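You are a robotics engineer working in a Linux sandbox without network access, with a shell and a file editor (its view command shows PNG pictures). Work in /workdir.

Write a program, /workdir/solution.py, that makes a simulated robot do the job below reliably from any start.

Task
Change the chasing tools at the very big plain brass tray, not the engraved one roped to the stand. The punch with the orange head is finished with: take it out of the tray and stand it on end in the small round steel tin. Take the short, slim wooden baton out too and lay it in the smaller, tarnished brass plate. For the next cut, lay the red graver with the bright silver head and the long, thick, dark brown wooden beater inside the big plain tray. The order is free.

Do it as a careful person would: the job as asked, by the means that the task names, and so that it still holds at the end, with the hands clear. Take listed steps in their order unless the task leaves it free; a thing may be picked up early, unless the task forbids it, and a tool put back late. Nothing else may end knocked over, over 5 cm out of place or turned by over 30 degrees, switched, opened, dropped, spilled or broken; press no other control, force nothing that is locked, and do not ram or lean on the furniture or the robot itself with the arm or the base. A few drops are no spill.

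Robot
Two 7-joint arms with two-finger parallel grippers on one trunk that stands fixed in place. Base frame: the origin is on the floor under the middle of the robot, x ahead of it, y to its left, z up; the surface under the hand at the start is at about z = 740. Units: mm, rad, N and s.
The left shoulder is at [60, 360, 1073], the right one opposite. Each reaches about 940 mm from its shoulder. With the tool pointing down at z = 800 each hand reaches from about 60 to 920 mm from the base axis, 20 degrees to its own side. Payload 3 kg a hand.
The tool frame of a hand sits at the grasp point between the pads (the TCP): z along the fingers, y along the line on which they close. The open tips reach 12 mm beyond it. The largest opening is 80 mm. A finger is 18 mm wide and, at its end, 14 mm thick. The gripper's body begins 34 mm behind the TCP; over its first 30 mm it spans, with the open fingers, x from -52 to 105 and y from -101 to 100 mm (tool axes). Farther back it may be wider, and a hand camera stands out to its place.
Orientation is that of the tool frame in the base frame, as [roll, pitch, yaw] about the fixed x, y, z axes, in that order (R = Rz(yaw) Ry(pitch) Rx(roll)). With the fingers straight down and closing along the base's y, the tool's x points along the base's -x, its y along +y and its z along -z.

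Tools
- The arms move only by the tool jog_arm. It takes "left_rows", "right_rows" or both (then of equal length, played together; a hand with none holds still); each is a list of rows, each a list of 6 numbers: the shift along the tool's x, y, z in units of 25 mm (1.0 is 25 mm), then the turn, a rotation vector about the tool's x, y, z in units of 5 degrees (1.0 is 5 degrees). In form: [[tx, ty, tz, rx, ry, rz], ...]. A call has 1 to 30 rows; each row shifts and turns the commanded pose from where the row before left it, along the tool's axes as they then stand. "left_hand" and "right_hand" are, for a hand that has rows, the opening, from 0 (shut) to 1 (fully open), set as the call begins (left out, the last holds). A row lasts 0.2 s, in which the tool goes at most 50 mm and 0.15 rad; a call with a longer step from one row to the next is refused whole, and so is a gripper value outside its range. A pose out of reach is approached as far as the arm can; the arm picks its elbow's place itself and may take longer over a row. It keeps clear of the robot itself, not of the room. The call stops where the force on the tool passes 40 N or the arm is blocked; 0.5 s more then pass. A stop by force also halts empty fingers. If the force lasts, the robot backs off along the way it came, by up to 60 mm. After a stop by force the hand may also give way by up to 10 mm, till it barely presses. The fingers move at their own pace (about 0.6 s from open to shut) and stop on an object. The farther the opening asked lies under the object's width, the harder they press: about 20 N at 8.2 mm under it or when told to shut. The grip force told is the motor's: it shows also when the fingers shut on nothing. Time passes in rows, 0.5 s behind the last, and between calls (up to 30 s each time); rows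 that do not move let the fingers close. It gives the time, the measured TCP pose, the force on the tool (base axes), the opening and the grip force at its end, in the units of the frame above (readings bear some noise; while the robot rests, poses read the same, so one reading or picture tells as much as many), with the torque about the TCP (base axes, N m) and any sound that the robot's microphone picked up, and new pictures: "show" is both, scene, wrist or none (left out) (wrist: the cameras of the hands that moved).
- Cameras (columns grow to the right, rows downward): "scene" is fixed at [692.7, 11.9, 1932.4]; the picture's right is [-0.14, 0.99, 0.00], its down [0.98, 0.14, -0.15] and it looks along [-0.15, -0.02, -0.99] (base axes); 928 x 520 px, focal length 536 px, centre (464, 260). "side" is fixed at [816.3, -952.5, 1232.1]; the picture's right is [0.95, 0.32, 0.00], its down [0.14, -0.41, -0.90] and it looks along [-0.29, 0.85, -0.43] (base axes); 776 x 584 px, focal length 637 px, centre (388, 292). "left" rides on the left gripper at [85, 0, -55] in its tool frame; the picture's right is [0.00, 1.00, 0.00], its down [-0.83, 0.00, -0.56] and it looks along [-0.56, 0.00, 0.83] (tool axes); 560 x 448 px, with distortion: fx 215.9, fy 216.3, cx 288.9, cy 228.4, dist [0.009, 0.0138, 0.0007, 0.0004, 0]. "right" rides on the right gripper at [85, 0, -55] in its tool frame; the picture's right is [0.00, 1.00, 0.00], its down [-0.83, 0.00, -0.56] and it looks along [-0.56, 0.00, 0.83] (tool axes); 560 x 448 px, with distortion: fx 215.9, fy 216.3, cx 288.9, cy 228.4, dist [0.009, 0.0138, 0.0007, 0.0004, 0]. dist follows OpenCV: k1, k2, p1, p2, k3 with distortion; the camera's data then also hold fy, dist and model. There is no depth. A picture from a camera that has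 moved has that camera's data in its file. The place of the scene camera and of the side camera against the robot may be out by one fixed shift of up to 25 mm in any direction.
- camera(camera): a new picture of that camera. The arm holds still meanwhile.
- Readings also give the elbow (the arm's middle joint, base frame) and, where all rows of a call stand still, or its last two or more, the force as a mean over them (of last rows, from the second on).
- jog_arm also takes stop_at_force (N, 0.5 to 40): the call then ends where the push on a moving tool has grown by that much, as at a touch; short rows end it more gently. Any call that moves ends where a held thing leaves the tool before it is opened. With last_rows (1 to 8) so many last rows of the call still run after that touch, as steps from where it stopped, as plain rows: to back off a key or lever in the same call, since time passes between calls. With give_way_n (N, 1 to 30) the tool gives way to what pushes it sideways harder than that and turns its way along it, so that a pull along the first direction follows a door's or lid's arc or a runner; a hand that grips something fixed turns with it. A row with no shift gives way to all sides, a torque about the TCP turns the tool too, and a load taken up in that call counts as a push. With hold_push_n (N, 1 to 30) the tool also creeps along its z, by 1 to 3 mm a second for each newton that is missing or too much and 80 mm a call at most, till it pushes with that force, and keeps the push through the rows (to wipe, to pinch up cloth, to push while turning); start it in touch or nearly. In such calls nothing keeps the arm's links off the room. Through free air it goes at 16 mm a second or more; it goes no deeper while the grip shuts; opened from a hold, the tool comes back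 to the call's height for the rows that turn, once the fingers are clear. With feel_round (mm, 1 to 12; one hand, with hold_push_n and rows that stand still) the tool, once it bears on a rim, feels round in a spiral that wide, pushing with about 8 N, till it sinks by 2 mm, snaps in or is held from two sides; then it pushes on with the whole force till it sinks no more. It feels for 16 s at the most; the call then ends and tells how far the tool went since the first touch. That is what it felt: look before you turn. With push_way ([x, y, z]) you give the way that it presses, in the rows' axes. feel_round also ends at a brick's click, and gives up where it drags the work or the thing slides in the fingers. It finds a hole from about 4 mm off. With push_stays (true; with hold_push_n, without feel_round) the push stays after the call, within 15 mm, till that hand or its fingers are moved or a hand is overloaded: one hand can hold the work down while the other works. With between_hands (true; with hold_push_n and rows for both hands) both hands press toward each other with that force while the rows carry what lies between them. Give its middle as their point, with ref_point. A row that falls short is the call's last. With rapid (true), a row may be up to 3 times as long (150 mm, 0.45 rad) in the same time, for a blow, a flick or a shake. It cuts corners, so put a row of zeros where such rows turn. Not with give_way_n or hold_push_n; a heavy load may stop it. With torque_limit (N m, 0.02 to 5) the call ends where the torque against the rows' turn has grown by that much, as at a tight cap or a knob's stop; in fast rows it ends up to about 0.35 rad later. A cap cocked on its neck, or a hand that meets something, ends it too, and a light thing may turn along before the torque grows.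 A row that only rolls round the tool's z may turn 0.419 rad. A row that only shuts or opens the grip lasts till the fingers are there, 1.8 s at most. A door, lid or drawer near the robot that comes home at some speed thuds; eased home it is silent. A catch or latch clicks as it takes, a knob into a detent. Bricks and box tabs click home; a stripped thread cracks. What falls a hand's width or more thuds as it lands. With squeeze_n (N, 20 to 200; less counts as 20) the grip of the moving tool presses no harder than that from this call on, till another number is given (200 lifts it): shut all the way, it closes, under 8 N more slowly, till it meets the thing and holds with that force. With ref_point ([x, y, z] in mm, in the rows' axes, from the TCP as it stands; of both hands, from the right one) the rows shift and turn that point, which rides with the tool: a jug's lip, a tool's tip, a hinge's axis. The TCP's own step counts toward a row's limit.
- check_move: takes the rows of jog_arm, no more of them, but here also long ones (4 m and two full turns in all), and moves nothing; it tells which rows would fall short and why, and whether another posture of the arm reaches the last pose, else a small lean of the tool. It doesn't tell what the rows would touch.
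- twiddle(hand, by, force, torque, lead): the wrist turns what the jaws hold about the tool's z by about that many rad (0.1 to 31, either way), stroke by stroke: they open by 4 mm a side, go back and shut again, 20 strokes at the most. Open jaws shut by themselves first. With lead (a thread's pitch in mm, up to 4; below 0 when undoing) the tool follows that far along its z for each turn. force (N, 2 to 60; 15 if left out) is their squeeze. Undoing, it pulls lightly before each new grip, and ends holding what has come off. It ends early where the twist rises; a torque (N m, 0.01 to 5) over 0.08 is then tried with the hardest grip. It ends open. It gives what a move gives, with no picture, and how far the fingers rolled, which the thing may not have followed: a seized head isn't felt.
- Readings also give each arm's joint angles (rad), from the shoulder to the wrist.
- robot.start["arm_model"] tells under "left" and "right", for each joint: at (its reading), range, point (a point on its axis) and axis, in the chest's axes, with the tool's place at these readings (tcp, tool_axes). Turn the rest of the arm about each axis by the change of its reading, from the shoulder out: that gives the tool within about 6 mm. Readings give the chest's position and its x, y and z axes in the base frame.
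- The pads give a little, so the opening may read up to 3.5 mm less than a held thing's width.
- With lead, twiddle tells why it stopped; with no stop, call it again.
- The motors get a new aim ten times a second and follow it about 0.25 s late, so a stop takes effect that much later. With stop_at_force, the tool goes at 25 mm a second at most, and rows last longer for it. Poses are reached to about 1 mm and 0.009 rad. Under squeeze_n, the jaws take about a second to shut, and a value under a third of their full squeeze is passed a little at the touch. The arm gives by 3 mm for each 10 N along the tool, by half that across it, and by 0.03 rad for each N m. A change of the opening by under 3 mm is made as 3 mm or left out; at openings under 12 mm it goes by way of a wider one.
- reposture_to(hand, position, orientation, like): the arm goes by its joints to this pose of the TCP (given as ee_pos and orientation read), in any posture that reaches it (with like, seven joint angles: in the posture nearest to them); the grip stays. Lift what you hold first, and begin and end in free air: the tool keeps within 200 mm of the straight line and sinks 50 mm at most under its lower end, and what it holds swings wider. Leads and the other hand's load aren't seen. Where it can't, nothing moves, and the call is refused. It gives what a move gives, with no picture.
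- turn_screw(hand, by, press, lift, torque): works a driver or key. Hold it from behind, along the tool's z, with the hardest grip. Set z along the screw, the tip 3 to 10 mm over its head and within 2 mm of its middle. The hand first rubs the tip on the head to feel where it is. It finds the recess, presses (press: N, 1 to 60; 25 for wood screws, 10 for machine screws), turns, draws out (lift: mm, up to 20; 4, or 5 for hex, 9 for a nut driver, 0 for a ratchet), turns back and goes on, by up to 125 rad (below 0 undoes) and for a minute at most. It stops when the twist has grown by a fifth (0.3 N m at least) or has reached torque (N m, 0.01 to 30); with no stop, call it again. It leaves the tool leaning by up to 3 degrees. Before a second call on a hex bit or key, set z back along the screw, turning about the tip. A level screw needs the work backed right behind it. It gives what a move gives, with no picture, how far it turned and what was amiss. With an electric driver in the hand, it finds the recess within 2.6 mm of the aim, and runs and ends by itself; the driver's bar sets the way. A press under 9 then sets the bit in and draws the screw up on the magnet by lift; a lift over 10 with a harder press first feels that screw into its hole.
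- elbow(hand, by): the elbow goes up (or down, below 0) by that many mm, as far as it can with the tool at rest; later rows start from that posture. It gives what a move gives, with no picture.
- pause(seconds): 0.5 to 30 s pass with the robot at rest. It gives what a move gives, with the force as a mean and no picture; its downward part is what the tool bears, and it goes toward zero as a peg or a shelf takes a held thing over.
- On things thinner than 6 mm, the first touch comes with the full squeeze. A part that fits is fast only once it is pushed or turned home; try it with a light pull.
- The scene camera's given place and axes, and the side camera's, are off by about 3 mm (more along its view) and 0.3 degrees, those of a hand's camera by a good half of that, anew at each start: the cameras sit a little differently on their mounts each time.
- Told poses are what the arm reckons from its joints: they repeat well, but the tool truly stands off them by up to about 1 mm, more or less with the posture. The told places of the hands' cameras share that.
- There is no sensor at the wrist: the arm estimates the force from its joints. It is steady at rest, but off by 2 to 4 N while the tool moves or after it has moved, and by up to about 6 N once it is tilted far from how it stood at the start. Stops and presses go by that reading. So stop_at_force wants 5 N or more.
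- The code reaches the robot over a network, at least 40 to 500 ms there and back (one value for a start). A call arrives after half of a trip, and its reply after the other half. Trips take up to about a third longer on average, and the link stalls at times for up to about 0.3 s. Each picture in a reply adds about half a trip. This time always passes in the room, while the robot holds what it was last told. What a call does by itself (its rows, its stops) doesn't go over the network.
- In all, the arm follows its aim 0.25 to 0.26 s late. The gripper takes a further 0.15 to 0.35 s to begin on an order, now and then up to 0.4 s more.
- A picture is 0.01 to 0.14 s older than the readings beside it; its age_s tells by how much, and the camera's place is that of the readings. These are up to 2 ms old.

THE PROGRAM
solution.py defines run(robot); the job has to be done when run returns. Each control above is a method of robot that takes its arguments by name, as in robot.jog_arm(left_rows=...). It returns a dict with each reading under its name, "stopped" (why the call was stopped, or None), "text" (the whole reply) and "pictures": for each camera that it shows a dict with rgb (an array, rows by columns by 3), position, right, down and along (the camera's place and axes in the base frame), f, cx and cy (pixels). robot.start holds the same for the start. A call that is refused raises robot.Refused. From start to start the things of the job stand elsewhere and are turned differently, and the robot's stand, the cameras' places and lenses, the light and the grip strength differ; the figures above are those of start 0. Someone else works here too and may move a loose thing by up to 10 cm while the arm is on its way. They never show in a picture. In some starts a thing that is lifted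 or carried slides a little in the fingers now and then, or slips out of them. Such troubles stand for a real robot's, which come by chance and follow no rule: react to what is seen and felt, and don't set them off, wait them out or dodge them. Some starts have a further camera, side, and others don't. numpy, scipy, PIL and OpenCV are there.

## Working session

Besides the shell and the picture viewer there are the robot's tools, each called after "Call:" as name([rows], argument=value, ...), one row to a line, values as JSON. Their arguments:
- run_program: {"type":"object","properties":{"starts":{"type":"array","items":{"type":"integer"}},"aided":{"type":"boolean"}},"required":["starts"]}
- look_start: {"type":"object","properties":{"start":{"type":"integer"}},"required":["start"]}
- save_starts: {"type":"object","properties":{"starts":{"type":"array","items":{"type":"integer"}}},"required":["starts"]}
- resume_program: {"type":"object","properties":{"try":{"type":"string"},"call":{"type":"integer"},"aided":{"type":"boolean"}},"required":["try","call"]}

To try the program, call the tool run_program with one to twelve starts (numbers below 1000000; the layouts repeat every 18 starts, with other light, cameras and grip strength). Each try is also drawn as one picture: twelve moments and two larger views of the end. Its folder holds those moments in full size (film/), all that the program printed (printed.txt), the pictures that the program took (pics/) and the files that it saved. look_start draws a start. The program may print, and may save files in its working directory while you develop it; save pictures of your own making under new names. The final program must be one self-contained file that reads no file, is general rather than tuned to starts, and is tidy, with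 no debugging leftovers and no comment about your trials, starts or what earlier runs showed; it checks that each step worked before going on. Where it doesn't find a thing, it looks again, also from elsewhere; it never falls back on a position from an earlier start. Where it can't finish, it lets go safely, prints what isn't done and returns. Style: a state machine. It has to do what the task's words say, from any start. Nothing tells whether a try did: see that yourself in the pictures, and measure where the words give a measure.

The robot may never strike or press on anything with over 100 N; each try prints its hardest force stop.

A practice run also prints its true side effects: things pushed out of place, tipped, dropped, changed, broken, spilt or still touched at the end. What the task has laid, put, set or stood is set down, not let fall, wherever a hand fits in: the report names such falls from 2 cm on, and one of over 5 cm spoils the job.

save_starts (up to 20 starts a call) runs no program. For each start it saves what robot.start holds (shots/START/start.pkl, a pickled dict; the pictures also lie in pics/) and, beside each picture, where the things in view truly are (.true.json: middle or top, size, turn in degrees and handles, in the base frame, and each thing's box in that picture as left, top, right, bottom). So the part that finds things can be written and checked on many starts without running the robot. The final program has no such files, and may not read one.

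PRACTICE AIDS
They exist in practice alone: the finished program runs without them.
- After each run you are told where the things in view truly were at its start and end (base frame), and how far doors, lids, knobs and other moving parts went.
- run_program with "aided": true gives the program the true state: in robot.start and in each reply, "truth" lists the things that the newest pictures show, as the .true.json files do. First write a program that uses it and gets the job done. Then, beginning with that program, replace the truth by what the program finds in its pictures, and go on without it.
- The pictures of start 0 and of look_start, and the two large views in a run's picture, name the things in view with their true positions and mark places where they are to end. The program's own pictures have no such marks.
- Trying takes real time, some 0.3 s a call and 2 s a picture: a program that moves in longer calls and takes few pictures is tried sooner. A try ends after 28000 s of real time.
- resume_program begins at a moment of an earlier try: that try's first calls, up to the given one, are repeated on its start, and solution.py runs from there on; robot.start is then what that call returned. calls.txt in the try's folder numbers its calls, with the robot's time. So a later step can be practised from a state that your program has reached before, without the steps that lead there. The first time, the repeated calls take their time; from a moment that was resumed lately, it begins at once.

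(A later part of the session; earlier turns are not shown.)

View /workdir/v/a.png

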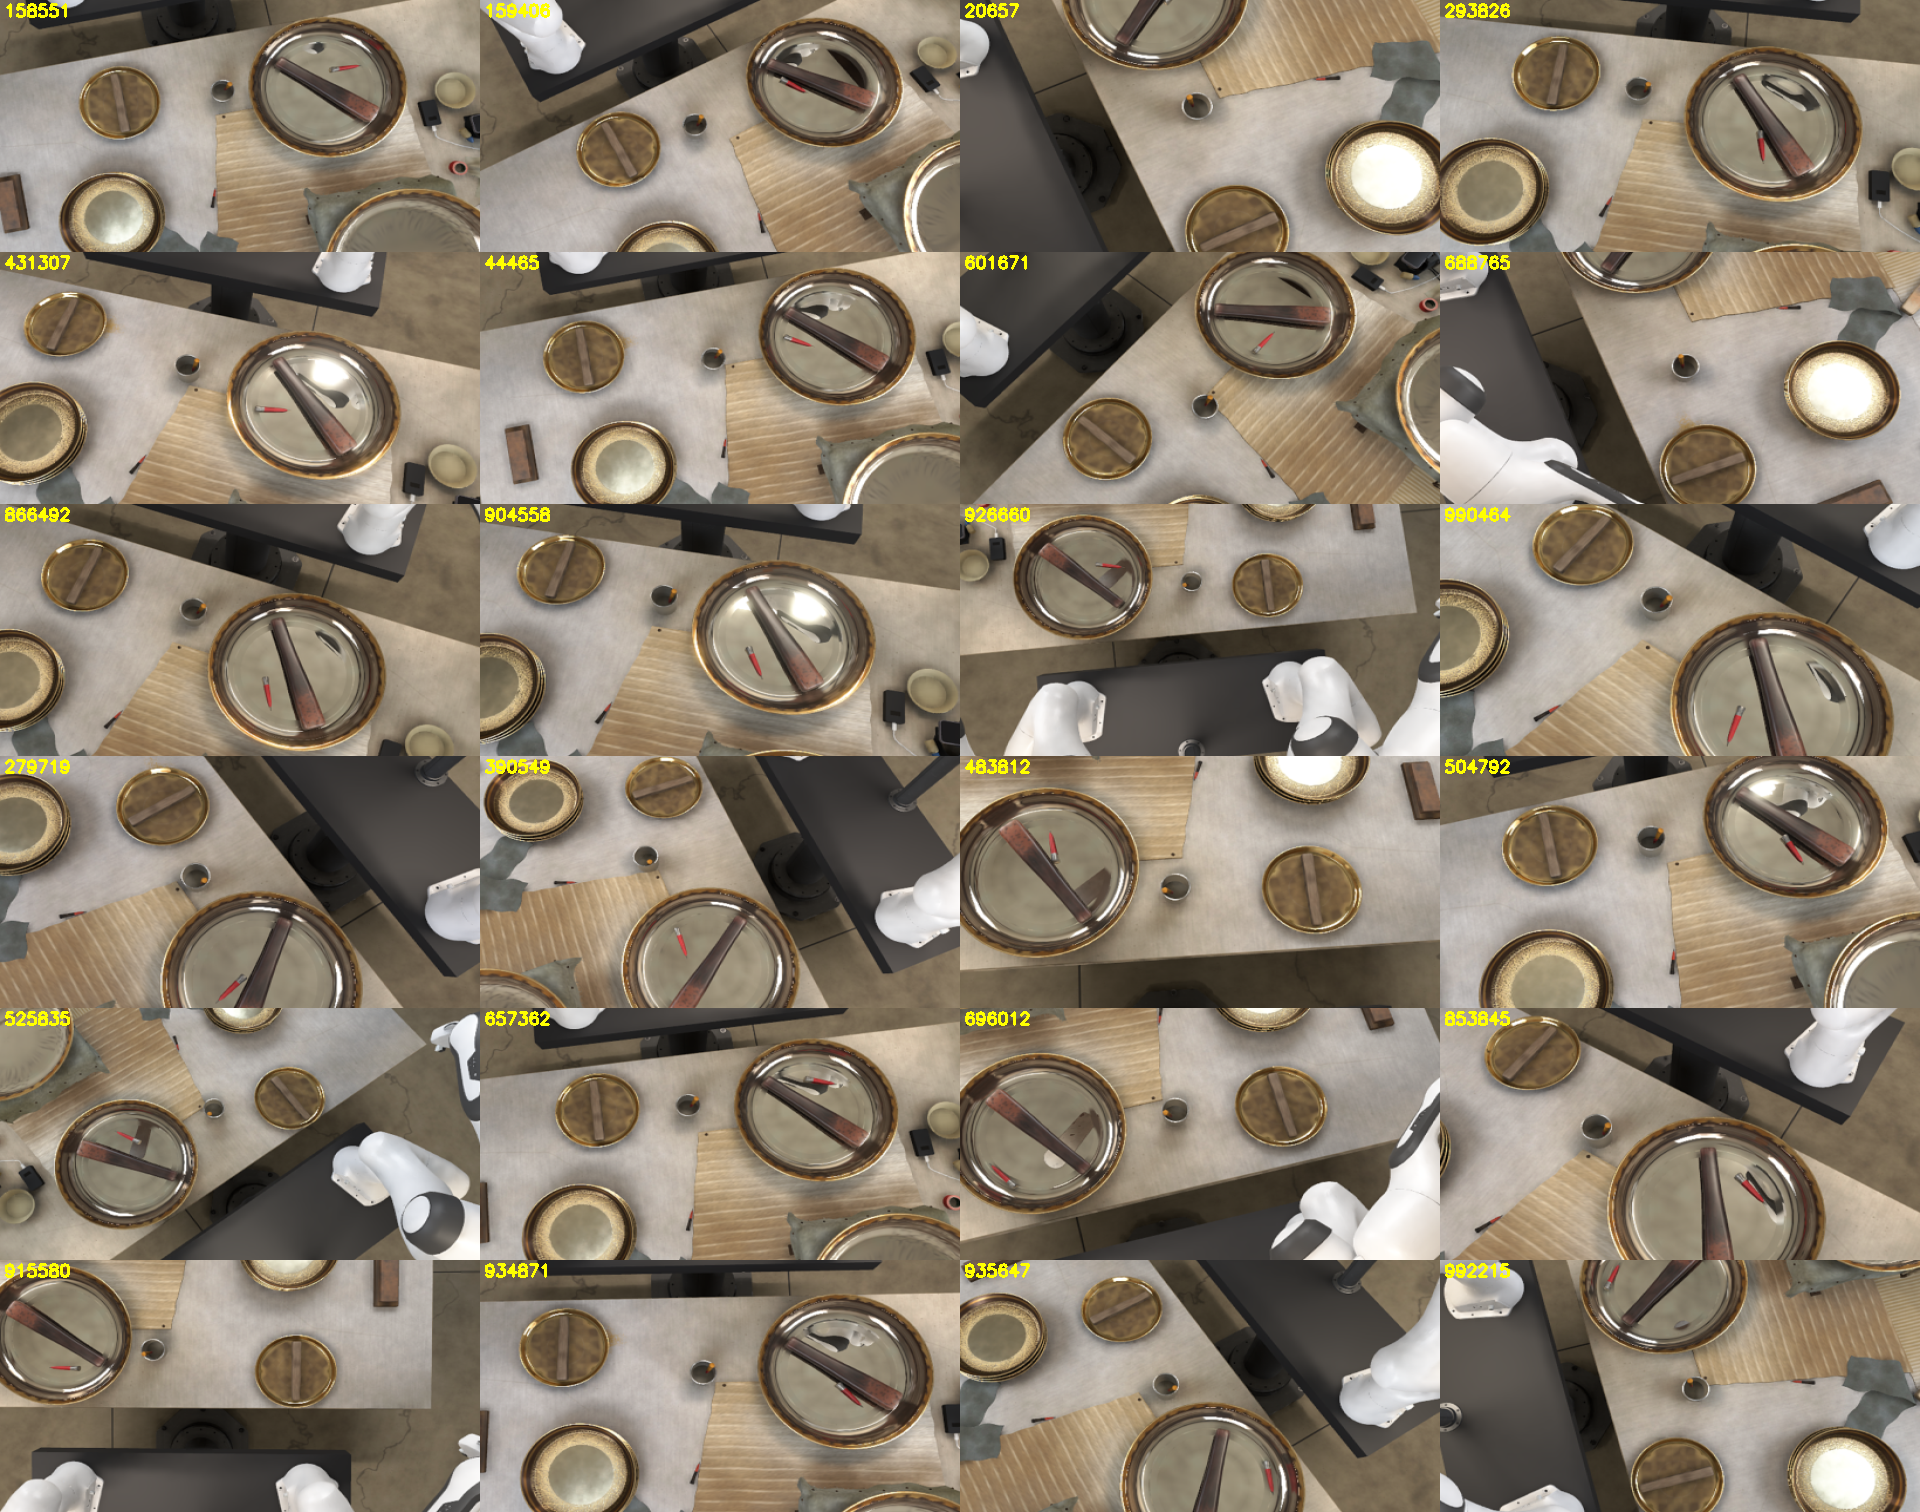

